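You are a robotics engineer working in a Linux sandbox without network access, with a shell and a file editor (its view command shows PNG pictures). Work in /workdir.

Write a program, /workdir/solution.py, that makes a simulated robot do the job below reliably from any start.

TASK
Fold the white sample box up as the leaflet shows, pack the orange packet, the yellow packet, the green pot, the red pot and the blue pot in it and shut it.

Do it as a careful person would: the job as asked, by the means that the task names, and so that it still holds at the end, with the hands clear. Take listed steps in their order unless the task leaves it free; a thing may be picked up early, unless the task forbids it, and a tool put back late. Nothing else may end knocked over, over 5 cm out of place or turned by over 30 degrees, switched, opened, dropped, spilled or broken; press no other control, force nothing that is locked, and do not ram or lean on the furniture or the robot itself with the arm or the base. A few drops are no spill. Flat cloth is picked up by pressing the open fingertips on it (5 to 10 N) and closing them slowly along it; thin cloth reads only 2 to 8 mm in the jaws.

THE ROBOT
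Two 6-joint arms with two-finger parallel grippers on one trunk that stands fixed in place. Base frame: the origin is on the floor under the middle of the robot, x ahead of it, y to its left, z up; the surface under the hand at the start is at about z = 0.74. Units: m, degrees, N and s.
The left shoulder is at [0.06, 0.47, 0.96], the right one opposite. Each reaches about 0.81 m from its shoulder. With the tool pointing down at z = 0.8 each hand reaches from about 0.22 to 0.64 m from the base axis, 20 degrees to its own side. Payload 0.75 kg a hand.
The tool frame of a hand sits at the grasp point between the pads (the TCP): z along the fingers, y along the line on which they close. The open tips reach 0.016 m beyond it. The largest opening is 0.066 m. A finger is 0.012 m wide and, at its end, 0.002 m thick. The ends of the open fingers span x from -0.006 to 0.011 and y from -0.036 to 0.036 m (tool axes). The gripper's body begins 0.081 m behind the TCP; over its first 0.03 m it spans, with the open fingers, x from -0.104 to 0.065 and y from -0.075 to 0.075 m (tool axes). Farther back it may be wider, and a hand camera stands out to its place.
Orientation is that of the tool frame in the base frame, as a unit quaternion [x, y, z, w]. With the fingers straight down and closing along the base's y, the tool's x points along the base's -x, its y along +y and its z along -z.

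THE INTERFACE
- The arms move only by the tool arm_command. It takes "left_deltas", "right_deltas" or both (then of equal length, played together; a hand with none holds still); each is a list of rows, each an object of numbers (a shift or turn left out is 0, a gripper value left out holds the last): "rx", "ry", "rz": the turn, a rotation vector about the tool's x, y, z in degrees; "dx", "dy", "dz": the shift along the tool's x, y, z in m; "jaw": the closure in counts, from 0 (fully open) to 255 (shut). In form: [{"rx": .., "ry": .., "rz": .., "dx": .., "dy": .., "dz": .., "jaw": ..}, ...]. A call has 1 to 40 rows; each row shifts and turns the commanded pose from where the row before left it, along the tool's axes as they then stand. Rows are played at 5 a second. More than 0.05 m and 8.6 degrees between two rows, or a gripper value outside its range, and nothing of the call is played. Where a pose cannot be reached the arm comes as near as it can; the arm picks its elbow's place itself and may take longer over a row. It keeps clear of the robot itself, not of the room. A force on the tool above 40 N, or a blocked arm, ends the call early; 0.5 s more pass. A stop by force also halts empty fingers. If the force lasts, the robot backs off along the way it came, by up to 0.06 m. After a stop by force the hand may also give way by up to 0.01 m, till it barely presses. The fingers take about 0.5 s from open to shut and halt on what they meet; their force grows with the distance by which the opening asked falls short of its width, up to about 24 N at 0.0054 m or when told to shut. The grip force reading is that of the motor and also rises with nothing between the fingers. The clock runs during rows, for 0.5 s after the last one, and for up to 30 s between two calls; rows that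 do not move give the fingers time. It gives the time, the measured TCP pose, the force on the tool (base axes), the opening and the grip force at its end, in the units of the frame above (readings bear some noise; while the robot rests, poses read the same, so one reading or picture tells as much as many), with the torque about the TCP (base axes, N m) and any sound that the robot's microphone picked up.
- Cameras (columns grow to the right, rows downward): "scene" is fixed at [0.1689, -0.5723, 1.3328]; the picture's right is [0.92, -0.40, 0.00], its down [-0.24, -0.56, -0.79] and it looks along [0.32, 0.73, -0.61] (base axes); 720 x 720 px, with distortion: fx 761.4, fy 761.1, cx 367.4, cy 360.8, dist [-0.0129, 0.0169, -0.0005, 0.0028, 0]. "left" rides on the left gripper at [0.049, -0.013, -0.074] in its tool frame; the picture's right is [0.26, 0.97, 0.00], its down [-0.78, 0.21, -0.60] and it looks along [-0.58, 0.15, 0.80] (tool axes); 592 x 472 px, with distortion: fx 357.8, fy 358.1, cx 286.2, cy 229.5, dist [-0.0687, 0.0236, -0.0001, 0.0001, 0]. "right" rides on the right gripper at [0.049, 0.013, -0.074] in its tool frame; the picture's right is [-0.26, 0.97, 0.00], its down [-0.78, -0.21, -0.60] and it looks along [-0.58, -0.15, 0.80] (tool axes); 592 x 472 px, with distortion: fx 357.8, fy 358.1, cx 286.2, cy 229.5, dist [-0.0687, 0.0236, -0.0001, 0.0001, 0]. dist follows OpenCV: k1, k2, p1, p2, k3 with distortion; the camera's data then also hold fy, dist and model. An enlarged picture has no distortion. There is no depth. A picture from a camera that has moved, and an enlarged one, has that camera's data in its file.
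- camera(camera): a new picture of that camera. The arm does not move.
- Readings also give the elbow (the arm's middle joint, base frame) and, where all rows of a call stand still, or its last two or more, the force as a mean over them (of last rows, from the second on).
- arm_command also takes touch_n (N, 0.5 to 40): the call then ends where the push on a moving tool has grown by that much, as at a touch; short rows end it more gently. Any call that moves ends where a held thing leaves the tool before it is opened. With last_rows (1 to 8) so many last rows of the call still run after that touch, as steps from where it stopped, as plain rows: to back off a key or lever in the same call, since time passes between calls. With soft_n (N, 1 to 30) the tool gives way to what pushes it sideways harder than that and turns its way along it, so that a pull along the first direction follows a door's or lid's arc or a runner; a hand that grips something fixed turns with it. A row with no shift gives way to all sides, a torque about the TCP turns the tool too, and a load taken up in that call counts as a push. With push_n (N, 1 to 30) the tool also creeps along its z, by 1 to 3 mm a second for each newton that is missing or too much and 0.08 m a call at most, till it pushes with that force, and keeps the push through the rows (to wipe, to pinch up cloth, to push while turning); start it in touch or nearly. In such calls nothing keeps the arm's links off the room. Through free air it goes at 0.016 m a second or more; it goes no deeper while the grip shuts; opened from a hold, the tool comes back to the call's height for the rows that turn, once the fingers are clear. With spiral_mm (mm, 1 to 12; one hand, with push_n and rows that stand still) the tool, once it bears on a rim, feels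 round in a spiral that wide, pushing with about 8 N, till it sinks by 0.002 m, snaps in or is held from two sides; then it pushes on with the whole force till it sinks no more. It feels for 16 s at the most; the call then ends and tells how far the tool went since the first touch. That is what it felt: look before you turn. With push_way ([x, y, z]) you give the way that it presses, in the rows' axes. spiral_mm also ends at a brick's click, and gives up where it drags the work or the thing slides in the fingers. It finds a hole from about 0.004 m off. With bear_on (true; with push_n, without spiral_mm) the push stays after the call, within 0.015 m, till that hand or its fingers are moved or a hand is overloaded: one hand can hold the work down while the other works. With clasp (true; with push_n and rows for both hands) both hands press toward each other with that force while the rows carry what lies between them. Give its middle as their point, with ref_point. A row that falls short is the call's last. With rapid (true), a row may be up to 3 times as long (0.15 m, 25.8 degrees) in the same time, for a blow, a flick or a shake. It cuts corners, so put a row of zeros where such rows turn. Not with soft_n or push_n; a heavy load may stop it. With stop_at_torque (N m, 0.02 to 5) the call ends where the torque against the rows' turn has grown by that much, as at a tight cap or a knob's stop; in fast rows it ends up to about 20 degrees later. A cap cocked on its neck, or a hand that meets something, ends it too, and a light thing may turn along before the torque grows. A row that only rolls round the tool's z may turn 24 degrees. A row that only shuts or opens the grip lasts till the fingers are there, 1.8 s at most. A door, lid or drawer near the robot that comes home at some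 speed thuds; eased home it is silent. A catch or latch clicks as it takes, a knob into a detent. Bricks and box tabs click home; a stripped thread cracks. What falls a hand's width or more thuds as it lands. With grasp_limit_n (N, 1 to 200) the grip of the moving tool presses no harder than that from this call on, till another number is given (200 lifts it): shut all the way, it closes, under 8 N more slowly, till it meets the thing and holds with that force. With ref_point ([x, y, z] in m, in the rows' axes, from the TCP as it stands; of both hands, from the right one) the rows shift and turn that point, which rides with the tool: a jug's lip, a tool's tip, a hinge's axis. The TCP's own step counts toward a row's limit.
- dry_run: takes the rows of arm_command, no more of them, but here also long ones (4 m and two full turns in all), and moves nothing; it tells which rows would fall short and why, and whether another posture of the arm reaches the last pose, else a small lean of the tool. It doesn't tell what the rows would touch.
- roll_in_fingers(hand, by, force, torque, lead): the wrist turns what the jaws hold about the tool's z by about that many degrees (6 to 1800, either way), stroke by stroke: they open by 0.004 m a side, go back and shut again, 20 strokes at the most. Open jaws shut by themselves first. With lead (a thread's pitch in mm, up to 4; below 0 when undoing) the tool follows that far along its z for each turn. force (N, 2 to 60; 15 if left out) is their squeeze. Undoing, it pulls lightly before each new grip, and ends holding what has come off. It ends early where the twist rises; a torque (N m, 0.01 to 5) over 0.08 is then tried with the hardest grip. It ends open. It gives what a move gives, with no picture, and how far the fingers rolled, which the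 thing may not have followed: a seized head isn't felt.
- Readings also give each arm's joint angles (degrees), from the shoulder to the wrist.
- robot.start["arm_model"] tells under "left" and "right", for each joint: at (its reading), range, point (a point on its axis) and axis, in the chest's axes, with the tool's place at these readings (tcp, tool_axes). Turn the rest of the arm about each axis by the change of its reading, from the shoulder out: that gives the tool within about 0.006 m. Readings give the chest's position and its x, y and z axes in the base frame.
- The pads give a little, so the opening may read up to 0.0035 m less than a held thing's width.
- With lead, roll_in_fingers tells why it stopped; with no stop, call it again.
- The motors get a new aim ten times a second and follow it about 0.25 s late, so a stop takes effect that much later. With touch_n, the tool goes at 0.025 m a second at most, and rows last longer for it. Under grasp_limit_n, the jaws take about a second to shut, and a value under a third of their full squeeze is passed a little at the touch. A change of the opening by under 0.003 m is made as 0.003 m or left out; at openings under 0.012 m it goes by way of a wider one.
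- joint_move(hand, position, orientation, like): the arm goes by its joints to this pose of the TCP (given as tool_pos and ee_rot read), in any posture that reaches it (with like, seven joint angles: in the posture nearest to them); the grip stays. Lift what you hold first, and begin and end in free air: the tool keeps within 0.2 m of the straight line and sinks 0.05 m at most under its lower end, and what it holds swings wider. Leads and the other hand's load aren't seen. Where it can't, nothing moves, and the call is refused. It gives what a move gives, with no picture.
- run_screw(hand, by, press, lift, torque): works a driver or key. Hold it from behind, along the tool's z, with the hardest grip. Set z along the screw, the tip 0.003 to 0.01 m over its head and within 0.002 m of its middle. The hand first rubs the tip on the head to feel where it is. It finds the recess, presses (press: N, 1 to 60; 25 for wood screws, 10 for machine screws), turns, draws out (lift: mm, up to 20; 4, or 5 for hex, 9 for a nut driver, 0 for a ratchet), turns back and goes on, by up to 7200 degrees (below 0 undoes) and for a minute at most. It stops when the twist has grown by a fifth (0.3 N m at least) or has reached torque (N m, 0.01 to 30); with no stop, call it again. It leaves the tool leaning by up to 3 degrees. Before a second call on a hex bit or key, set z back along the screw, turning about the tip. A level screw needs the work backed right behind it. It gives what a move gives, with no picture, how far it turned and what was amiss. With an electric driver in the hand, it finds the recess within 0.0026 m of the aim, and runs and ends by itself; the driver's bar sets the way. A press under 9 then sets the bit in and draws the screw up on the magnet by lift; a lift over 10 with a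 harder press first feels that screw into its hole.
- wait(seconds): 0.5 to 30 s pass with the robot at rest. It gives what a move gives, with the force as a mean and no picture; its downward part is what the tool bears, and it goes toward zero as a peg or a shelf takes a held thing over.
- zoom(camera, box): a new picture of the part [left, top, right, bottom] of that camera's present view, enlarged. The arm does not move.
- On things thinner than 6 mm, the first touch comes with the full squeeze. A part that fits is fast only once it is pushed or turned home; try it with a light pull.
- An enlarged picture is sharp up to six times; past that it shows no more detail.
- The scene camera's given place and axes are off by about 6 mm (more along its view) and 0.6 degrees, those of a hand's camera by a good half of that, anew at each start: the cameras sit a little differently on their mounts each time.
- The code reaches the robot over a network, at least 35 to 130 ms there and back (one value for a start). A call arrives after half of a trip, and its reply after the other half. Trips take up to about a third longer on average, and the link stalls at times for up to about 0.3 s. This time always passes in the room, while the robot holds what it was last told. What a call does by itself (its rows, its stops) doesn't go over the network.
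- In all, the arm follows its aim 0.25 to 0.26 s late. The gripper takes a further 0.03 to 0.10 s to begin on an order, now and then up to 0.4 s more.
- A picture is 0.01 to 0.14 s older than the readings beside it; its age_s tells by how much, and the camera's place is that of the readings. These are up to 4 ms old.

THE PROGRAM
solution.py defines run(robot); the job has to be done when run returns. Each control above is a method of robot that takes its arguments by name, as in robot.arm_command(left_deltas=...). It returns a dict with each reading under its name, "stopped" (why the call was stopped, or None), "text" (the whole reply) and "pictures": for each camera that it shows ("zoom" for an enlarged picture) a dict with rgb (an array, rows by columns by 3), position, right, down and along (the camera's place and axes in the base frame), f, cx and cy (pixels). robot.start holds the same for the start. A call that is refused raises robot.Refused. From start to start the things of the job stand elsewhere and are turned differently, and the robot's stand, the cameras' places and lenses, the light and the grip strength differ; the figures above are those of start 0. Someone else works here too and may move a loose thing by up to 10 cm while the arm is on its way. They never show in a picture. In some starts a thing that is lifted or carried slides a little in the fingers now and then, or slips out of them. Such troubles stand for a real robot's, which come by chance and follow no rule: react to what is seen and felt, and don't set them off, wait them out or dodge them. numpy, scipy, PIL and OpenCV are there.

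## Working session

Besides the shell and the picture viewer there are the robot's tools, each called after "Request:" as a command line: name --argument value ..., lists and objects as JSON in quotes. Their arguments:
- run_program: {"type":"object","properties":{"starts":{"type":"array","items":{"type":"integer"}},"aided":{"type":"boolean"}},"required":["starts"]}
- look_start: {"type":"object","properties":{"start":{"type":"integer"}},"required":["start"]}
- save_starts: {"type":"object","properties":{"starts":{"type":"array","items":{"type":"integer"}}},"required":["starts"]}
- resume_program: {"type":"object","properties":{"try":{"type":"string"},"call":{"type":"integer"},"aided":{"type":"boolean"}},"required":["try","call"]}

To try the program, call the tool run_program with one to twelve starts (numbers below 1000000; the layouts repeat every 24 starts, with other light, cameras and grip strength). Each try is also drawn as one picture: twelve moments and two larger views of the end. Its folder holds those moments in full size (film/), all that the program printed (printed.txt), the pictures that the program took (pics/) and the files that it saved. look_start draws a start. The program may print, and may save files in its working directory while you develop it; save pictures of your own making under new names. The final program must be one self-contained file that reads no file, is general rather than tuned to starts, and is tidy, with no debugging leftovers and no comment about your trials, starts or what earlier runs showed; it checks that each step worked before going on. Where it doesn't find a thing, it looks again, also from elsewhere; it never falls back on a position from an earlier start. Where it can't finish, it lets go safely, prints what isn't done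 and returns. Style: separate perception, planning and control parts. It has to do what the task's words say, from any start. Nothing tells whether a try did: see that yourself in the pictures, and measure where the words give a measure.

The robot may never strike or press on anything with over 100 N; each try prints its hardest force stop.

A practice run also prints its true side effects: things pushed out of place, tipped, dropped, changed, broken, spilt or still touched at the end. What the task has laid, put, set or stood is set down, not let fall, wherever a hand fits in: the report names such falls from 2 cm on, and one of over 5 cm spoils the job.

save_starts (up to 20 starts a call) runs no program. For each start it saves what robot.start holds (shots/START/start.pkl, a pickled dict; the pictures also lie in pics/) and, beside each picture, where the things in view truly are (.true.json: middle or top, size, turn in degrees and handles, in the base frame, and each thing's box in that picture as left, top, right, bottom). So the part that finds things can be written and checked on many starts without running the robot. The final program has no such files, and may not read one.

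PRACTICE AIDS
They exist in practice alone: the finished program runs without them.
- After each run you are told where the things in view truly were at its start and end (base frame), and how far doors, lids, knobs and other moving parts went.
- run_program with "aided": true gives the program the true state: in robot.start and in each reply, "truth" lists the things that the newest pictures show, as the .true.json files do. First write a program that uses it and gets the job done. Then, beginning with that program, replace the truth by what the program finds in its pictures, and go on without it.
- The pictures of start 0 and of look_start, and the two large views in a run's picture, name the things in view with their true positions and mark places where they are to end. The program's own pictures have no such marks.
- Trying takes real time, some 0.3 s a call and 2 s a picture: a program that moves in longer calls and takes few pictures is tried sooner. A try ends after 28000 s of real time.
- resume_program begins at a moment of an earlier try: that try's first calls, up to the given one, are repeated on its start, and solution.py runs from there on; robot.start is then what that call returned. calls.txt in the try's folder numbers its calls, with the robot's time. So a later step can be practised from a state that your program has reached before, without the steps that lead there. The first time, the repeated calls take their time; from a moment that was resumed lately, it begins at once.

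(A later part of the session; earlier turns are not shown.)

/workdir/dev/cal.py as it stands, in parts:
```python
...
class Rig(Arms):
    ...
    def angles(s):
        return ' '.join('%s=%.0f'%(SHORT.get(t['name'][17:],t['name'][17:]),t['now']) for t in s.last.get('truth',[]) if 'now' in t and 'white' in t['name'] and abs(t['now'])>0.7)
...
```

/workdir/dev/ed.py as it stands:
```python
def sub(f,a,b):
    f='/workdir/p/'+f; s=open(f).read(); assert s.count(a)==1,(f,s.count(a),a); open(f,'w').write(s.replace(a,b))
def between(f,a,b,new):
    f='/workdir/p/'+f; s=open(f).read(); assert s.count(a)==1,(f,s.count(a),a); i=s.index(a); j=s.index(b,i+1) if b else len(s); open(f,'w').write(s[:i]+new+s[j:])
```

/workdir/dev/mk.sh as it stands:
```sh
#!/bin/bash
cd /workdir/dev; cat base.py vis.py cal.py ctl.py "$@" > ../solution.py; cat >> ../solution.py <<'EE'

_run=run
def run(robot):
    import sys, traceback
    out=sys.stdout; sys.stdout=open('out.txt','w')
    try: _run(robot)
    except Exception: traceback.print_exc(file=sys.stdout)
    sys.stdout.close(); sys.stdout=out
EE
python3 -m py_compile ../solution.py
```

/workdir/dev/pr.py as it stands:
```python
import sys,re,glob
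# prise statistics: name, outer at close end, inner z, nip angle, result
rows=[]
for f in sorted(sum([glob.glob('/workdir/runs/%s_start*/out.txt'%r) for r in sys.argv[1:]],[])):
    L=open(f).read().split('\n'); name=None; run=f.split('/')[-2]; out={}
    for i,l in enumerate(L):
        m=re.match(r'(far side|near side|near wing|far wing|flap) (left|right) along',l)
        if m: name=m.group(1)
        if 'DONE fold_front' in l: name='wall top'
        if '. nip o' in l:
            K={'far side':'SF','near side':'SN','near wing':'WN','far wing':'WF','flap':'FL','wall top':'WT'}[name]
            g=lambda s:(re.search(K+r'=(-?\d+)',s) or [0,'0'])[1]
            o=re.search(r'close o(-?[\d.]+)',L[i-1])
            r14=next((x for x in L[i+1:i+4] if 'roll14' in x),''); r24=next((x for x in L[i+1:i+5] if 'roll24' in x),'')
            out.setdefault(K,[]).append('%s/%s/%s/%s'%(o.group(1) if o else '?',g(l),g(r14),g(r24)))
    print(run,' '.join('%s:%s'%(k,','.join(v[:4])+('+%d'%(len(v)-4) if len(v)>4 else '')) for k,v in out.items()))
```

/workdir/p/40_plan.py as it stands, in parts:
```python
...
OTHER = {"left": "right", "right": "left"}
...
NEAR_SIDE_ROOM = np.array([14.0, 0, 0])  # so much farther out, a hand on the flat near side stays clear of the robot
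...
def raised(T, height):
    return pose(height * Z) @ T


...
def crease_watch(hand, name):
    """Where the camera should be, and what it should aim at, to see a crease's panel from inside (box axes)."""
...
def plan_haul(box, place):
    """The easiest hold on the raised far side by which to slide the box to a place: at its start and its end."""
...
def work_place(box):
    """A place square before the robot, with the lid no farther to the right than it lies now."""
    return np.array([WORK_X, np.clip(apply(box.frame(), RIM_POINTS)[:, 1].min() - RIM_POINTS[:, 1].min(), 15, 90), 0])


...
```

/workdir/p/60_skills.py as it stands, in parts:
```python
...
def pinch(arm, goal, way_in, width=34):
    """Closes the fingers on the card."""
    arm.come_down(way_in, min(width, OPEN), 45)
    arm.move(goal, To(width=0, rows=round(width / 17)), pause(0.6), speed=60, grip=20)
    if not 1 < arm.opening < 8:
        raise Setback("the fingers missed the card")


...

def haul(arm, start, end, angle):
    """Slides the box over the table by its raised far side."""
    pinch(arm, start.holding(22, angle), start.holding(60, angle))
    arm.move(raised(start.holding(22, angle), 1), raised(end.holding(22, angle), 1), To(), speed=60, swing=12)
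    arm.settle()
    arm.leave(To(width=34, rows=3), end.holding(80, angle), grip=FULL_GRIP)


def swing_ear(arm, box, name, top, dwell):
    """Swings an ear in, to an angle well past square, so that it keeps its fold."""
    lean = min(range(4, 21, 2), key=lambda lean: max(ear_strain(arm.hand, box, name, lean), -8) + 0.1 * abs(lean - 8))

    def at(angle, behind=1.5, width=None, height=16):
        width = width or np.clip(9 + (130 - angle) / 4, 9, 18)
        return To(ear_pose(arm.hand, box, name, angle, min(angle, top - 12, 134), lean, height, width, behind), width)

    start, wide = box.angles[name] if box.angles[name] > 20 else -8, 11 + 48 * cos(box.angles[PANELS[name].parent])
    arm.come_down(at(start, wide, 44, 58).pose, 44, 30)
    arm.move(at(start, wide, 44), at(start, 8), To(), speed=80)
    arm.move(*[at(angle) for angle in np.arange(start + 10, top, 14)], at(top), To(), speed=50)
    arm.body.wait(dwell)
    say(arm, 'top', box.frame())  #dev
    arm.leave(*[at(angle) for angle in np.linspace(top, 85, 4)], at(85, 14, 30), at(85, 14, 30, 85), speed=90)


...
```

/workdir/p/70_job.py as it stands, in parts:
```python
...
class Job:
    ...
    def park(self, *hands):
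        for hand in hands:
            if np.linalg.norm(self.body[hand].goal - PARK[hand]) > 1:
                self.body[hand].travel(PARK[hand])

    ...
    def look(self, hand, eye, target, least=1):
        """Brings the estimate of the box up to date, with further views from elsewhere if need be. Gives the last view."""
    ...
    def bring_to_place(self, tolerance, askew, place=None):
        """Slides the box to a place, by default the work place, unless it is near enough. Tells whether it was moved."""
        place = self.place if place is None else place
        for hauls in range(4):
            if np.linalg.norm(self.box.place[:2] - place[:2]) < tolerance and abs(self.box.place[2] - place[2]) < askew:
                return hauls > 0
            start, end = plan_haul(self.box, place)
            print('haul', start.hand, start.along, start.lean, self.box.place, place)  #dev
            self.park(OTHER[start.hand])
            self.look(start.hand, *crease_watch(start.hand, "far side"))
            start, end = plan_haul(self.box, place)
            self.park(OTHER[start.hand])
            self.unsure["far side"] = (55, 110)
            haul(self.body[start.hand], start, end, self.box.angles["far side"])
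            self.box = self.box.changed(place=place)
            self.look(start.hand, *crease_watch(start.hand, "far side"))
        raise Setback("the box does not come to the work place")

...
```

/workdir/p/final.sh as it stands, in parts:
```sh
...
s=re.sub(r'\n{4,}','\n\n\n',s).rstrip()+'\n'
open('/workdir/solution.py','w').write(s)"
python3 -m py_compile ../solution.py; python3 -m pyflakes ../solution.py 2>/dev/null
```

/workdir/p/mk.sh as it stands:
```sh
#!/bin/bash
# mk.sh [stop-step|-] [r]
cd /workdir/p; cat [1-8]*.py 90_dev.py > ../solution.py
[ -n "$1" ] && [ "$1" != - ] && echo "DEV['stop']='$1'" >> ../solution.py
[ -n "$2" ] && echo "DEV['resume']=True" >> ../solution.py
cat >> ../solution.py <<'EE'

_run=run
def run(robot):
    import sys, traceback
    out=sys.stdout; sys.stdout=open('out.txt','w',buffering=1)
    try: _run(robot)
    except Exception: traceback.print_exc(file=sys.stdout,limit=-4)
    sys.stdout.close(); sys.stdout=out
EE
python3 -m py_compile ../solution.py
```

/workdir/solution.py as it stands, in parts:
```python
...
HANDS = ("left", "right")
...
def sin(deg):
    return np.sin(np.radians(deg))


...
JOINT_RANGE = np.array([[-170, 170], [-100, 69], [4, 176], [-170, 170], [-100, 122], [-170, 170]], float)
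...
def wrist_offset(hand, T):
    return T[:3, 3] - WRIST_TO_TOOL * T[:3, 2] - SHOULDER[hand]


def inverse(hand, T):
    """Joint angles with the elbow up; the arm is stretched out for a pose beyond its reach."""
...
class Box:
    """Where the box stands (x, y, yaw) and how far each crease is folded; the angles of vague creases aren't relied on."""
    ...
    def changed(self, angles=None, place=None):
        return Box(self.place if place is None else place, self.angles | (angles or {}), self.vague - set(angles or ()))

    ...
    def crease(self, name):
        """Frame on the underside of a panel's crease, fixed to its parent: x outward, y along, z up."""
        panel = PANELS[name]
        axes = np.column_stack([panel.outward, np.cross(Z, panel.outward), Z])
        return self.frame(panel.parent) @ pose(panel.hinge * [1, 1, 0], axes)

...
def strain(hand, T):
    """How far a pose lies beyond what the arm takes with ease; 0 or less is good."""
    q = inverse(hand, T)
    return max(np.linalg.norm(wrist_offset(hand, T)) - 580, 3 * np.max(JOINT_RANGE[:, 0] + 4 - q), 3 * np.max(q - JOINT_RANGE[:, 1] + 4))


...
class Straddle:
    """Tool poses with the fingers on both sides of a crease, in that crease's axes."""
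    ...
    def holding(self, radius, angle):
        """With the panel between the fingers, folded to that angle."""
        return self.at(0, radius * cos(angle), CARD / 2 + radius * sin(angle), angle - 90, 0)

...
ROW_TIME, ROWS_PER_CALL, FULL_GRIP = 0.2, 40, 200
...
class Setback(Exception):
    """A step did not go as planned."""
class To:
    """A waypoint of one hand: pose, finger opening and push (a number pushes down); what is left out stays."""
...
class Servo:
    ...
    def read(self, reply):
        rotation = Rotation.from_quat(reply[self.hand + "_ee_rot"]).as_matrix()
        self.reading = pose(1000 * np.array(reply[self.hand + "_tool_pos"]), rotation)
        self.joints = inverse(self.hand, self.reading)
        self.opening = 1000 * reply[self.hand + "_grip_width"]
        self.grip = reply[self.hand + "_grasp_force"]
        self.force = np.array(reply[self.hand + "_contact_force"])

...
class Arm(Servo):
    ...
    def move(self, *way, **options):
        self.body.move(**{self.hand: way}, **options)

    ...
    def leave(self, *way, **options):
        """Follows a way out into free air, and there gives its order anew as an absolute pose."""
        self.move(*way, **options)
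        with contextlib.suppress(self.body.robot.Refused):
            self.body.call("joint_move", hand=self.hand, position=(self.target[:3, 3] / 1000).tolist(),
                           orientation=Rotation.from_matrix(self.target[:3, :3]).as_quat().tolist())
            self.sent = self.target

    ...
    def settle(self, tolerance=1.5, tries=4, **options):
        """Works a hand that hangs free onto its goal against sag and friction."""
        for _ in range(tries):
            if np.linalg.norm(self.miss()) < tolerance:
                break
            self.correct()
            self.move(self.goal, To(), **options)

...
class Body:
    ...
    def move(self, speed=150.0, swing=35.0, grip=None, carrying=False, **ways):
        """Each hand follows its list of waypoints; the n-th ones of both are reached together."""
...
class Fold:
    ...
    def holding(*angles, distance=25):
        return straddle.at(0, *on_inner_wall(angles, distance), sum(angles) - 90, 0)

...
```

```bash
cd /workdir; sed -n '/DONE fold_far_side/,$p' runs/091_start42/out.txt | cut -c1-220 | head -40; sed -n '/DONE survey/,/DONE fold_far_side/p' runs/091_start42/out.txt | grep -E "items|LOOK|side" | cut -c1-200
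```

```text
== DONE fold_far_side call 116 t 0 real 247
carry blue pot right offset 45 lean 30 cost 6 [549.7  -31.34 740.  ] -> [220.53  41.22   0.  ] 47
  items 010 b [551. -32.] err [0.7 2.1]
   still 1.0 1.0
  . take 48  r tip [2.8 2.6 7.5] miss [-0. -0. -0.] F [-2. -3.  2.] w46.7 g6 SF=82 @351,48,1,-33
  . set      r tip [3.5 2.8 7.3] miss [-1. -0. -1.] F [-4. -4.  3.] w46.7 g6 SF=82 @351,48,1,-33
carry orange packet right offset 180 lean 18 cost 7 [ 527.02 -115.83  740.  ] -> [280.64 -20.63   0.  ] -3
  items 012 o [ 527. -116.] err [-0.3  0.8] 1 | y [ 570. -232.] err [ 0.9 -0.3] -0
   still 1.0 1.0
  . take 36  r tip [-1.3 -0.4  3.6] miss [0. 0. 3.] F [-1. -4.  0.] w35.1 g8 SF=82 @351,48,1,-33
  . set      r tip [ 0.2 -0.4  3.6] miss [-1.  0. -1.] F [6. 5. 6.] w35.1 g7 SF=82 @351,48,1,-33
haul left 50.0 -24 [349.7   52.75 -32.6 ] [394.    62.41   0.  ]
LOOK 014 l m146 107 0.92  [351.  54. -33.] err [ 0.1  1.2 -0.3] 
   TEXT 151 ['left hand out of reach, approached as far as the arm can: row 1 (row 1: joint 2 at its end (1 is at the shoulder); short by 0.009 m and 1.0 degrees)']
SETBACK 151 a pose was out of reach
haul left 0.0 -16 [351.14  54.06 -33.15] [394.    62.41   0.  ]
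LOOK 015 l m156 101 0.94  [350.  53. -33.] err [-0.6  0.6 -0.2] *SF=82(82)
   TEXT 164 ['left hand out of reach, approached as far as the arm can: row 1 (row 1: joint 2 at its end (1 is at the shoulder); short by 0.005 m and 0.0 degrees)']
   TEXT 165 ['left hand out of reach, approached as far as the arm can: row 4 (row 4: joint 2 at its end (1 is at the shoulder); short by 0.009 m and 0.0 degrees)']
SETBACK 165 a pose was out of reach
haul left 16.66666666666667 -16 [350.4   53.45 -33.01] [394.    62.41   0.  ]
LOOK 016 l m170 107 0.94  [360.  50. -35.] err [-0.7  0.2 -0.2] *SF=66(66)
   TEXT 177 ['right hand out of reach, approached as far as the arm can: row 11 (row 11: joint 2 at its end (1 is at the shoulder); short by 0.003 m and 1.0 degrees)']
   TEXT 179 ['right hand out of reach, approached as far as the arm can: row 1 (row 1: joint 2 at its end (1 is at the shoulder); short by 0.007 m and 0.0 degrees)']
LOOK 017 r m183 173 0.98  [379.  63. -13.] err [-1.8 -0.3  0.3] *SF=67(66)
haul left 33.33333333333334 -24 [378.88  63.18 -12.71] [394.    62.41   0.  ]
LOOK 018 l m186 191 0.97  [380.  64. -13.] err [-0.4  0.2 -0.2] 
   TEXT 190 ['left hand out of reach, approached as far as the arm can: row 5 (row 5: joint 2 at its end (1 is at the shoulder); short by 0.008 m and 0.0 degrees)']
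   TEXT 195 ['left hand out of reach, approached as far as the arm can: row 2 (row 2: joint 2 at its end (1 is at the shoulder); short by 0.007 m and 0.0 degrees)']
SETBACK 195 the fingers missed the card
haul left 50.0 -24 [380.31  63.69 -13.09] [394.    62.41   0.  ]
LOOK 019 l m199 191 0.97  [382.  64. -14.] err [-0.5  0.1 -0.1] *SF=66(66)
   TEXT 203 ['left hand out of reach, approached as far as the arm can: row 2 (row 2: joint 2 at its end (1 is at the shoulder); short by 0.005 m and 0.0 degrees)']
SETBACK 208 the fingers missed the card
haul left 50.0 -24 [381.9   63.63 -13.57] [394.    62.41   0.  ]
LOOK 020 l m212 196 0.99  [382.  63. -14.] err [-0.9  0.3 -0.1] *SF=65(66)
   TEXT 216 ['left hand out of reach, approached as far as the arm can: row 1 (row 1: joint 2 at its end (1 is at the shoulder); short by 0.004 m and 0.0 degrees)']
SETBACK 221 the fingers missed the card
haul left 50.0 -24 [382.43  63.31 -13.73] [394.    62.41   0.  ]
LOOK 021 l m225 181 0.98  [381.  62. -14.] err [-0.8  0.1 -0.1] *SF=66(66)
  items 001 g [526. 223.] err [ 1.2 -3. ] | r [591. 131.] err [ 1.2 -3. ]
  items 002 r [589. 132.] err [ 0.1 -1.7] | b [550. -37.] err [-0.5 -3.3]
  items 003 o [ 527. -116.] err [-0.6  1. ] 1 | r [589. 137.] err [-0.5  3.6] | b [550. -31.] err [-0.5  2.3]
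  items 004 y [ 570. -230.] err [1.1 1.8] 0
LOOK 005 r m47 149 0.90  [349.  55. -32.] err [-1.7  0.7  0.3] 
far side right along -57 lean 0
LOOK 006 r m72 152 0.91  [352.  53. -32.] err [-1.5  0.2  0.1] *SF=10(13)
far side right along -57 lean 0
LOOK 007 r m94 150 0.90  [350.  53. -33.] err [-1.5 -0.3  0.3] ?SF=15(37)
LOOK 008 r m94 304 0.90  [350.  53. -33.] err [-1.8  0.   0.2] *SF=38(37)
far side right along -57 lean 0
LOOK 009 r m114 140 0.91  [350.  53. -33.] err [-1.2 -0.1  0.2] *SF=83(82)
== DONE fold_far_side call 116 t 0 real 247
```

```bash
cd /workdir; sed -n 1,187p p/40_plan.py
```

```text
# =====================================================================================
# Planning
# =====================================================================================

PARK = {"left": pose([330, 400, 1030], pointing_down(-10)), "right": pose([330, -380, 1030], pointing_down(10))}
OWN_SIDE = {"left": 1, "right": -1}
OTHER = {"left": "right", "right": "left"}
WORK_X = 380.0  # here both arms reach every crease
NEAREST_X = 258.0  # any nearer, a hand would meet the robot's stand
NEAR_SIDE_ROOM = np.array([14.0, 0, 0])  # so much farther out, a hand on the flat near side stays clear of the robot


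def strain(hand, T):
    """How far a pose lies beyond what the arm takes with ease; 0 or less is good."""
    q = inverse(hand, T)
    return max(np.linalg.norm(wrist_offset(hand, T)) - 580, 3 * np.max(JOINT_RANGE[:, 0] + 4 - q), 3 * np.max(q - JOINT_RANGE[:, 1] + 4))


def within_reach(hand, T):
    """The pose, drawn toward the shoulder as far as need be."""
    wrist = wrist_offset(hand, T)
    level = np.linalg.norm(wrist[:2])
    return pose(-max(0, level - np.sqrt(585**2 - wrist[2]**2)) * unit(wrist * [1, 1, 0])) @ T


def raised(T, height):
    return pose(height * Z) @ T


def hand_balls(width):
    """Balls (x, y, z, radius) that fill the fingers and the gripper's body."""
    balls = [(x, y, -93, 13) for x in (-14, 14) for y in range(-62, 63, 31)] + [(52, 0, -82, 18), (-80, 0, -105, 28)]
    for back in np.arange(0, 90, 6.0):
        radius, half = min(1 + 0.21 * back, 10), min(6 + 0.42 * back, 25)
        balls += [(2 + k * (half - radius), side * (width / 2 + radius), 16 - back, radius) for k in (-1, 0, 1) for side in (-1, 1)]
    return np.array(balls)


def clearance(T, width, items, box=None, shifts=np.zeros((1, 3))):
    """The room between the hand and the items and box walls, for each shift of the pose."""
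    balls = hand_balls(width)
    points = (apply(T, balls[:, :3]) + shifts[:, None]).reshape(-1, 3)
    distances = [item.distance(points) for item in items] + [np.full(len(points), 50.0)]
    if box is not None:
        distances.append(box.distance(points, [name for name in CREASES if box.angles[name] > 10]))
    return (np.min(distances, axis=0).reshape(len(shifts), -1) - balls[:, 3]).min(1)


# -------------------------------------------------------------------------------- looking

def viewpoint(hand, eye, target):
    """The tool pose that puts the hand's camera at the eye, with the target in plain sight before the fingers."""
    way = np.subtract(target, eye)
    lean = np.clip(np.degrees(np.arccos(-unit(way)[2])) - 20, -10, 40)
    R = pointing_down(bearing(way) - 14 * OWN_SIDE[hand], lean, bearing(way))
    return within_reach(hand, tool_at(eye, R, np.array([49, -13 * OWN_SIDE[hand], -74])))


def survey_poses(hand, box):
    """Poses of many wrist postures from which a hand sees its half of the flat blank."""
    side, target = OWN_SIDE[hand], apply(box.frame(), [0, -70 + 100 * OWN_SIDE[hand], 0])
    ahead = bearing(target - SHOULDER[hand])
    for yaw, lean, toward, height in ((0, 0, 0, 210), (-70, 10, 0, 160), (-30, 30, 70, 120), (40, 30, -70, 140),
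                                      (80, 10, 0, 120), (0, 35, 0, 180), (10, -15, 0, 100)):
        R = pointing_down(ahead + side * yaw, lean, ahead + side * toward)
        sight = R @ [-0.58, 0, 0.8]
        point = target - sight * height / max(-sight[2], 0.6)
        yield within_reach(hand, pose([np.clip(point[0], 280, 450), point[1], TABLE + height], R))


def crease_watch(hand, name):
    """Where the camera should be, and what it should aim at, to see a crease's panel from inside (box axes)."""
    panel = PANELS[name]
    middle = panel.hinge + 20 * Z
    if panel.outward[0]:
        return middle - 105 * panel.outward + 90 * OWN_SIDE[hand] * Y, middle - 105 * panel.outward
    return middle - 90 * panel.outward - 90 * X, middle - 50 * panel.outward


# -------------------------------------------------------------------------------- folding

FULL_ROLL = 46  # rolled any farther, the gripper's body would come down on the card


class Straddle:
    """Tool poses with the fingers on both sides of a crease, in that crease's axes."""

    def __init__(self, hand, crease, along=0.0, lean=0.0):
        self.hand, self.crease, self.along, self.lean = hand, crease, along, lean
        self.outer = 1 if crease[0, 0] * OWN_SIDE[hand] + 0.5 * crease[1, 0] > 0 else -1

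    def at(self, finger, out, up, roll, width):
        """finger: +1 places the outer fingertip, -1 the inner one, 0 the point between them."""
        axes = turn(Y, -roll) @ turn(X, self.lean) @ pointing_down(-90 * self.outer)
        corner = 5 * abs(sin(self.lean)) * np.array([-sin(roll), 0, cos(roll)])
        return self.crease @ tool_at(np.array([out, self.along, up]) + corner, axes, fingertip(finger * self.outer, width))

    def holding(self, radius, angle):
        """With the panel between the fingers, folded to that angle."""
        return self.at(0, radius * cos(angle), CARD / 2 + radius * sin(angle), angle - 90, 0)

    def spanning(self, inner, outer):
        """The pose and the opening that put both fingertips at these points (out, up)."""
        span = np.subtract(outer, inner)
        return self.at(-1, *inner, bearing(span), np.hypot(*span)), np.hypot(*span)


def plan_fold(box, name, hands, items):
    """The easiest way to stand over a crease, with room for the outer finger beside the items; and its cost."""

    def cost(straddle):
        way = [straddle.at(-1, PANELS[name].depth - 62, 3, roll, OPEN) for roll in (-5, 20, 34, FULL_ROLL)]
        if max(strain(straddle.hand, way[k]) for k in (0, -1)) > 40:
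            return np.inf
        straight = 14 - min(inverse(straddle.hand, T)[4] for T in way)
        return (max(0, 15 + max(strain(straddle.hand, T) for T in way)) + 3 * max(0, straight) + 0.5 * abs(straddle.lean)
                + 0.1 * abs(straddle.along) + 3 * max(0, 4 - clearance(way[0], OPEN, items)[0]))

    reach = 24 if name.endswith("wing") else 57
    straddles = [Straddle(hand, box.crease(name), along, lean) for hand in hands
                 for along in np.linspace(-reach, reach, 7) for lean in range(-24, 25, 4)]
    return min(((straddle, cost(straddle)) for straddle in straddles), key=lambda option: option[1])


def plan_press(depth, inner, start, end):
    """Rolls and openings with which the outer finger takes a panel from one angle to another, never sliding down it."""
    stages, upright = [], 90 + FULL_ROLL
    for angle in [*np.arange(start, min(end, upright) - 6, 14), end]:
        normal = np.array([sin(angle), -cos(angle)])
        edge = depth * np.array([cos(angle), sin(angle)]) + CARD / 2 * normal - [inner, CARD / 2]
        rolling = bearing(edge) - np.degrees(np.arcsin(min(depth * sin(start) / np.linalg.norm(edge), 1)))
        roll = np.clip(max(rolling + 3, FULL_ROLL * (angle - start) / (122 - start)), 0, FULL_ROLL)
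        closing = np.array([cos(roll), sin(roll)])
        stages.append((roll, edge @ closing if angle < upright else (CARD / 2 - normal @ [inner, 2.5]) / (normal @ closing)))
    return stages


def plan_pull(box, items):
    """How far to pull the flat blank toward the robot, so that the far side is easy to fold up."""
    room = apply(box.frame(), RIM_POINTS)[:, 0].min() - 100
    pulls = [0] + [pull for pull in (30, 45, 60) if pull < room]
    return min(pulls, key=lambda pull: plan_fold(Box(box.place - [pull, 0, 0]), "far side", HANDS, items)[1] + 0.15 * pull)


def plan_haul(box, place):
    """The easiest hold on the raised far side by which to slide the box to a place: at its start and its end."""

    def cost(ends):
        worst = max(strain(end.hand, end.holding(22, box.angles["far side"])) for end in ends)
        return max(0, 15 + worst) + 0.2 * abs(ends[0].lean) + 0.1 * abs(ends[0].along)

    creases = box.crease("far side"), box.changed(place=place).crease("far side")
    return min(([Straddle(hand, crease, along, lean) for crease in creases] for hand in HANDS
                for along in np.linspace(-50, 50, 7) for lean in range(-24, 25, 4)), key=cost)


def work_place(box):
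    """A place square before the robot, with the lid no farther to the right than it lies now."""
    return np.array([WORK_X, np.clip(apply(box.frame(), RIM_POINTS)[:, 1].min() - RIM_POINTS[:, 1].min(), 15, 90), 0])


def ear_pose(hand, box, name, angle, follow, lean, height, width, behind):
    """The pose with one fingertip behind an ear that stands at an angle, and the jaws turned to follow it."""
    hinge, F = PANELS[name].hinge, box.frame()
    radial, inward = (lambda a: np.sign(hinge) * [-sin(a), cos(a), 0]), (lambda a: np.sign(hinge) * [-cos(a), -sin(a), 0])
    R = pointing_down(bearing(-radial(follow)), lean, -90 * OWN_SIDE[hand])
    point = [np.sign(hinge[0]) * 103, hinge[1], height + 2.4 * sin(angle)] + (PANELS[name].depth - 9.5) * radial(angle)
    return F @ tool_at(point - behind * inward(angle), R, fingertip(-np.sign(R[:, 1] @ inward(follow)), width))


def ear_strain(hand, box, name, lean):
    return max(strain(hand, ear_pose(hand, box, name, angle, min(angle, 134), lean, 16, 18, behind))
               for angle, behind in ((0, 25), (60, 0), (100, 0), (152 if "back" in name else 122, 0)))


def ear_place(hand, box, name, place):
    """The work place, or one so much nearer and turned that the hand reaches the ear."""
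    places = [place + k * np.array([-12, 3, -5]) for k in range(4 if name.startswith("far") else 1)]
    return next((p for p in places if ear_strain(hand, box.changed(place=p), name, 14) < -5), places[-1])


def on_inner_wall(angles, distance, outside=0.0):
    """A point (out, up from the front crease) on the inner wall, for these angles of the front's three creases."""
    ways = [np.array([cos(a), sin(a)]) for a in [*np.cumsum(angles), sum(angles) - 90]]
    return np.array([0, CARD / 2]) + np.array([48.1, 6.8, distance, outside]) @ ways
```

```bash
cd /workdir; sed -n 1,148p p/10_geom.py | sed -n '/^SHOULDER\|^JOINT_RANGE/,$p' | head -90; sed -n '140,200p' runs/091_start42/calls.txt | cut -c1-160 | head -5
```

```text
SHOULDER = {"left": np.array([60.0, 470.0, 960.0]), "right": np.array([60.0, -470.0, 960.0])}
UPPER_ARM = np.array([60.0, 0.0, 300.0])
FOREARM, WRIST_TO_TOOL = 300.0, 200.0
JOINT_RANGE = np.array([[-170, 170], [-100, 69], [4, 176], [-170, 170], [-100, 122], [-170, 170]], float)
LINK_TO_TOOL = np.array([[0, 0, 1.0], [0, 1, 0], [-1, 0, 0]])
OPEN = 66.0


def forward(hand, q):
    R = turn(Z, q[0]) @ turn(Y, q[1])
    p = SHOULDER[hand] + R @ UPPER_ARM
    R = R @ turn(Y, q[2] - 90)
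    p = p + R[:, 0] * FOREARM
    R = R @ turn(X, q[3]) @ turn(Y, q[4]) @ turn(X, q[5])
    return pose(p + R[:, 0] * WRIST_TO_TOOL, R @ LINK_TO_TOOL)


def wrist_offset(hand, T):
    return T[:3, 3] - WRIST_TO_TOOL * T[:3, 2] - SHOULDER[hand]


def inverse(hand, T):
    """Joint angles with the elbow up; the arm is stretched out for a pose beyond its reach."""
    w = wrist_offset(hand, T)
    upper, span = np.linalg.norm(UPPER_ARM), np.linalg.norm(w)
    at_shoulder = np.degrees(np.arccos(np.clip((upper**2 + span**2 - FOREARM**2) / (2 * upper * span), -1, 1)))
    at_wrist = np.degrees(np.arccos(np.clip((FOREARM**2 + span**2 - upper**2) / (2 * FOREARM * span), -1, 1)))
    rise = bearing([np.hypot(w[0], w[1]), w[2]])
    shoulder, pitch = bearing(UPPER_ARM[::2]) - rise - at_shoulder, at_wrist - rise
    M = (turn(Z, bearing(w)) @ turn(Y, pitch)).T @ T[:3, :3] @ LINK_TO_TOOL.T
    wrist = [bearing([-M[2, 0], M[1, 0]]), np.degrees(np.arccos(np.clip(M[0, 0], -1, 1))), bearing([M[0, 2], M[0, 1]])]
    return np.array([bearing(w), shoulder, pitch + 90 - shoulder, *wrist])


def jacobian(hand, q):
    """Tool shift (mm) for each radian of the six joints."""
    origin = forward(hand, q)[:3, 3]
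    return np.column_stack([forward(hand, q + 1e-3 * e)[:3, 3] - origin for e in np.eye(6)]) / np.radians(1e-3)


def fingertip(side=0, width=0.0):
    """Tool coordinates of the inner edge of a fingertip (side +1 or -1), or of the point between both."""
    return np.array([4.0, side * width / 2, 16.0])


def tool_at(point, R, offset=fingertip()):
    """The tool pose with axes R that has its point offset at the given point."""
    return pose(np.asarray(point, float) - R @ offset, R)

140 252.9 s arm_command
141 253.8 s arm_command
142 254.8 s arm_command
143 256.0 s arm_command
144 258.6 s arm_command
```

```bash
cd /workdir; cat > /tmp/t.py <<'EOF'
exec(open('/workdir/solution.py').read())
box=Box([349.7,52.75,-32.6],{'far side':82}); place=np.array([394,62.41,0.])
cre=box.crease("far side"), box.changed(place=place).crease("far side")
for hand in HANDS:
    print(hand)
    for along in (-50,0,50):
        for lean in (-24,0,24):
            ends=[Straddle(hand,c,along,lean) for c in cre]
            print(along,lean,[ '%.0f'%strain(hand,e.holding(22,82)) for e in ends],[inverse(hand,e.holding(22,82)).round(0) for e in ends], ['%.0f'%(np.linalg.norm(wrist_offset(hand,e.holding(22,82)))) for e in ends])
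print(JOINT_RANGE)
EOF
python3 /tmp/t.py
```

```text
left
-50 -24 ['43', '18'] [array([-48.,  78.,  11., -25.,  91.,  73.]), array([-39.,  69.,  30., -25.,  72.,  55.])] ['623', '598']
-50 0 ['73', '78'] [array([-55.,  77.,  11.,  -3.,  99.,  67.]), array([-45.,  77.,  11.,  -6.,  97.,  45.])] ['653', '658']
-50 24 ['109', '140'] [array([-62.,  79.,  11.,  18., 108.,  65.]), array([-50.,  79.,  11.,  10., 113.,  44.])] ['689', '720']
0 -24 ['40', '-12'] [array([-43.,  78.,  11., -25.,  93.,  77.]), array([-35.,  58.,  52., -27.,  64.,  64.])] ['612', '568']
0 0 ['56', '44'] [array([-51.,  77.,  11.,  -3.,  99.,  71.]), array([-41.,  77.,  11.,  -5.,  98.,  48.])] ['636', '624']
0 24 ['86', '103'] [array([-58.,  79.,  11.,  19., 107.,  69.]), array([-47.,  79.,  11.,  12., 113.,  47.])] ['666', '683']
50 -24 ['29', '-39'] [array([-38.,  75.,  19., -25.,  91.,  83.]), array([-30.,  52.,  65., -29.,  60.,  72.])] ['605', '541']
50 0 ['42', '12'] [array([-47.,  77.,  11.,  -2.,  99.,  76.]), array([-38.,  65.,  36.,  -5.,  86.,  53.])] ['622', '592']
50 24 ['66', '67'] [array([-54.,  79.,  11.,  20., 105.,  73.]), array([-44.,  79.,  11.,  13., 112.,  50.])] ['646', '647']
right
-50 -24 ['65', '159'] [array([ 49.,  79.,  11.,   4., 115.,  -9.]), array([ 51.,  79.,  11., -10., 113., -43.])] ['645', '739']
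-50 0 ['-21', '96'] [array([ 47.,  55.,  57.,   8.,  70., -13.]), array([ 46.,  77.,  11.,   6.,  97., -44.])] ['559', '676']
-50 24 ['-75', '40'] [array([ 46.,  40.,  89.,  24.,  31., -28.]), array([ 40.,  78.,  11.,  23.,  81., -50.])] ['472', '613']
0 -24 ['114', '199'] [array([ 50.,  79.,  11.,   4., 115.,  -9.]), array([ 53.,  79.,  11.,  -9., 114., -40.])] ['694', '779']
0 0 ['36', '132'] [array([48., 77., 11.,  8., 93., -9.]), array([ 49.,  77.,  11.,   6.,  97., -41.])] ['609', '712']
0 24 ['-51', '67'] [array([ 47.,  48.,  73.,  19.,  38., -22.]), array([ 44.,  78.,  11.,  23.,  79., -47.])] ['521', '647']
50 -24 ['164', '239'] [array([ 50.,  79.,  11.,   5., 115.,  -8.]), array([ 55.,  79.,  11.,  -8., 114., -38.])] ['744', '819']
50 0 ['78', '171'] [array([49., 77., 11.,  8., 93., -8.]), array([ 51.,  77.,  11.,   6.,  96., -38.])] ['658', '751']
50 24 ['-10', '103'] [array([ 48.,  59.,  51.,  15.,  48., -16.]), array([ 47.,  78.,  11.,  22.,  78., -44.])] ['570', '683']
[[-170.  170.]
 [-100.   69.]
 [   4.  176.]
 [-170.  170.]
 [-100.  122.]
 [-170.  170.]]
```

```bash
cd /workdir; cat > /tmp/e.py <<'EOF'
exec(open('/workdir/dev/ed.py').read())
between('40_plan.py','def plan_haul','def work_place','''def plan_haul(box, place):
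    """How to slide the box by its raised far side to a place, or as far toward it as one hand reaches.

    Gives the holds at the start and at the end, and the place at the end.
    """

    def option(hand, along, lean, share):
        reached = box.place + share * (place - box.place)
        ends = [Straddle(hand, box.changed(place=p).crease("far side"), along, lean) for p in (box.place, reached)]
        worst = max(strain(hand, end.holding(22, hauling_angle(box))) for end in ends)
        return max(0, 15 + worst) + 10 * max(0, 3 + worst) + 0.2 * abs(lean) + 0.1 * abs(along) + 60 * (1 - share), *ends, reached

    options = itertools.product(HANDS, np.linspace(-54, 54, 7), range(-24, 25, 6), (1, 0.7, 0.45))
    return min(itertools.starmap(option, options), key=lambda option: option[0])[1:]


def hauling_angle(box):
    return max(box.angles["far side"], 80)


''')
between('60_skills.py','def haul','def swing_ear','''def haul(arm, box, start, end):
    """Slides the box over the table by its raised far side."""
    angle = hauling_angle(box)
    pinch(arm, start.holding(22, angle), start.holding(60, angle), 34 + 90 * sin(angle - box.angles["far side"]))
    arm.move(raised(start.holding(22, angle), 1), raised(end.holding(22, angle), 1), To(), speed=60, swing=12)
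    arm.settle()
    arm.leave(To(width=34, rows=3), end.holding(80, angle), grip=FULL_GRIP)


''')
between('70_job.py','        for hauls in range(4):','        raise Setback("the box does not come','''        for hauls in range(6):
            if np.linalg.norm(self.box.place[:2] - place[:2]) < tolerance and abs(self.box.place[2] - place[2]) < askew:
                return hauls > 0
            hand = plan_haul(self.box, place)[0].hand
            self.park(OTHER[hand])
            self.look(hand, *crease_watch(hand, "far side"))
            start, end, reached = plan_haul(self.box, place)
            print('haul', start.hand, start.along, start.lean, self.box.place, reached, place)  #dev
            self.park(OTHER[start.hand])
            self.unsure["far side"] = (55, 110)
            haul(self.body[start.hand], self.box, start, end)
            self.box = self.box.changed(place=reached)
            self.look(start.hand, *crease_watch(start.hand, "far side"))
''')
EOF
python3 /tmp/e.py; cd p; ./mk.sh; cd ..; cat > /tmp/t.py <<'EOF'
exec(open('/workdir/solution.py').read())
import time
for x in (290,350,410):
  for y in (-85,0,55,110,190):
    row=[]
    for yaw in (-40,-30,-15,12):
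        box=Box([x,y,yaw],{'far side':82}); place=work_place(box)+NEAR_SIDE_ROOM; s=''
        for k in range(4):
            t=time.time(); a,b,r=plan_haul(box,place); dt=time.time()-t
            s+='%s%d '%(a.hand[0],max(strain(e.hand,e.holding(22,82)) for e in (a,b)))
            box=box.changed(place=r)
            if np.allclose(r,place): break
        row.append('%-22s'%s)
    print(x,y,*row)
print(dt)
EOF
python3 /tmp/t.py
```

```text
290 -85 r-22 r-23 l-6          r-15 r-20 l-9          r-20 l-8               l-16                  
290 0 r-19 l-3               r-15 l-9               l-16                   l-16                  
290 55 l-3                    l-20                   l-23                   l-23                  
290 110 l-15                   l-15                   l-15                   l-15                  
290 190 l-15                   l-15                   l-15                   l-15                  
350 -85 r-26 r-19 l-2          r-18 r-16 l-5          r-18 r-11 l-9          l-16                  
350 0 r-20 r-9 l-11          r-15 r-11 l-9          r-14 l-9               l-16                  
350 55 r-12 l-13              r-12 l-14              l-20                   l-23                  
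350 110 r-15 l-15              l-12                   l-15                   l-15                  
350 190 l-15                   l-15                   l-15                   l-15                  
410 -85 r-25 r-14 r-3 l-10     r-17 r-11 r-2 l-11     r-15 r-7 l-5           r1                    
410 0 r-19 r-5 l-7           r-14 r-7 l-5           r-12 r-2 l-9           l-16                  
410 55 r-16 r0 l-3            r-20 r1 l-5            r2 l-1                 l-23                  
410 110 r-9 l13                r8 l-1                 l-3                    l-15                  
410 190 l3                     l-3                    l-15                   l-15                  
0.13614988327026367
```

```bash
cd /workdir; python3 - <<'EOF'
import glob,re,os
res={}
for d in sorted(glob.glob('runs/0[789]*_start*')):
    n=int(d.split('start')[1]); f=d+'/out.txt'
    if not os.path.exists(f): continue
    s=open(f).read()
    if 'resume' in s[:200]: continue
    done=re.findall(r'== DONE (\w+)',s)
    res.setdefault(n%24,[]).append('%s:%s'%(d[5:8],done[-1][:10] if done else '-'))
for k in range(24): print(k,*res.get(k,[]))
EOF
sed -n '/DONE survey/,/DONE fold_far/p' runs/091_start12/out.txt | grep -B8 -A3 SETBACK | cut -c1-170; python3 dev/pr.py 091 | tail -30
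```

```text
0 078:shut
1 082:pack 085:shut
2 078:fold_front 082:shut
3 082:pack 085:shut
4 078:shut
5 082:pack
6 071:make_room 072:fold_front 091:shut
7 082:pack
8 078:pack
9 082:pack
10 082:lock_front 085:fold_near_ 091:shut
11 070:fold_near_ 071:fold_far_s 072:fold_near_ 078:shut
12 082:draw_near 085:fold_front 091:shut
13 085:shut
14 085:shut
15 078:draw_near
16 085:pack
17 085:shut
18 091:fold_far_s
19 071:fold_far_s 091:shut
20 091:shut
21 070:fold_near_ 071:fold_far_s 072:fold_front 078:shut
22 091:shut
23 091:shut
far side right along -57 lean 12
  . pinch o2.4 r tip [-13.1 -56.8   4.2] miss [-0.  0.  0.] F [ 1.  6. 27.] w59.4 g9 SF=14 @332,105,1,-27
  . roll46 o38.9 r tip [ -9.  -58.7   5.3] miss [-5.  2. -1.] F [ 2. -3. 25.] w47.7 g4 SF=67 @331,105,1,-28
LOOK 011 r m120 172 0.98  [339. 106. -27.] err [1.  0.4 0.2] ?SF=21(36)
LOOK 012 r m120 328 0.98  [339. 106. -27.] err [0.9 0.2 0.2] *SF=36(36)
far side right along -57 lean 12
  . way o23.5 r tip [-22.9 -57.9   5.3] miss [ 1.  1. -1.] F [ 2. -3. 28.] w25.8 g0 SF=119 @331,106,1,-28
   TEXT 135 ['stopped in row 4 (right hand): the force on the tool passed its limit at 40 N (the readings are from after the stop); the commanded pose is now the measured
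SETBACK 135 stopped in row 4 (right hand): the force on the tool passed its limit at 40 N (the readings are from after the stop); the commanded pose is now the measured o
LOOK 013 r m140 161 0.98  [330. 111. -27.] err [ 1.3 -0.   0.1] *SF=74(75)
far side right along -57 lean 12
  . way o24.7 r tip [-28.9 -58.3   5.3] miss [ 1.  1. -0.] F [ 1. -7. 30.] w30.6 g0 SF=116 @321,112,1,-27
091_start10 SF:-0.1/3/22/36 SN:0.3/3/19/4,1.0/6/23/35 WT:0.4/2/10/24 WN:-0.5/4/0/0,0.3/3/2/2,-0.9/4/20/31 WF:1.8/3/23/5,1.8/8/29/45 FL:1.2/3/22/5,1.0/8/28/44
091_start12 SF:1.4/2/0/0,1.5/3/21/32 SN:1.7/3/20/32 WT:0.8/2/10/24 WN:1.4/4/21/34 WF:0.4/4/24/9 FL:0.8/3/22/35
091_start30 SF:2.2/2/20/32 SN:0.2/3/19/31 WT:0.7/2/10/25 WN:3.3/4/23/38 WF:2.4/4/24/10 FL:2.7/4/24/38
091_start42 SF:0.2/2/19/32
091_start43 SF:2.1/2/19/3,2.4/5/23/35 SN:0.1/3/19/31 WT:1.0/2/10/24 WN:0.6/3/0/0,0.9/2/0/0,-0.2/4/0/0,0.4/3/23/7 WF:2.2/3/24/10 FL:1.6/3/23/38
091_start44 SF:1.5/3/20/32 SN:0.3/3/19/30 WT:0.7/2/10/23 WN:1.2/4/24/38 WF:0.8/3/22/7,0.8/10/31/47 FL:0.8/4/23/36
091_start46 SF:0.0/2/4/4,0.9/6/23/35 SN:0.9/3/19/30 WT:1.0/2/10/24 WN:0.9/3/4/4,1.3/6/26/40 WF:0.6/4/22/11 FL:0.6/4/22/35
091_start47 SF:-0.2/3/18/4,0.8/6/22/35 SN:0.8/3/18/30 WT:0.2/2/10/22 WN:1.5/4/22/36 WF:0.4/4/24/38 FL:1.0/4/22/36
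```

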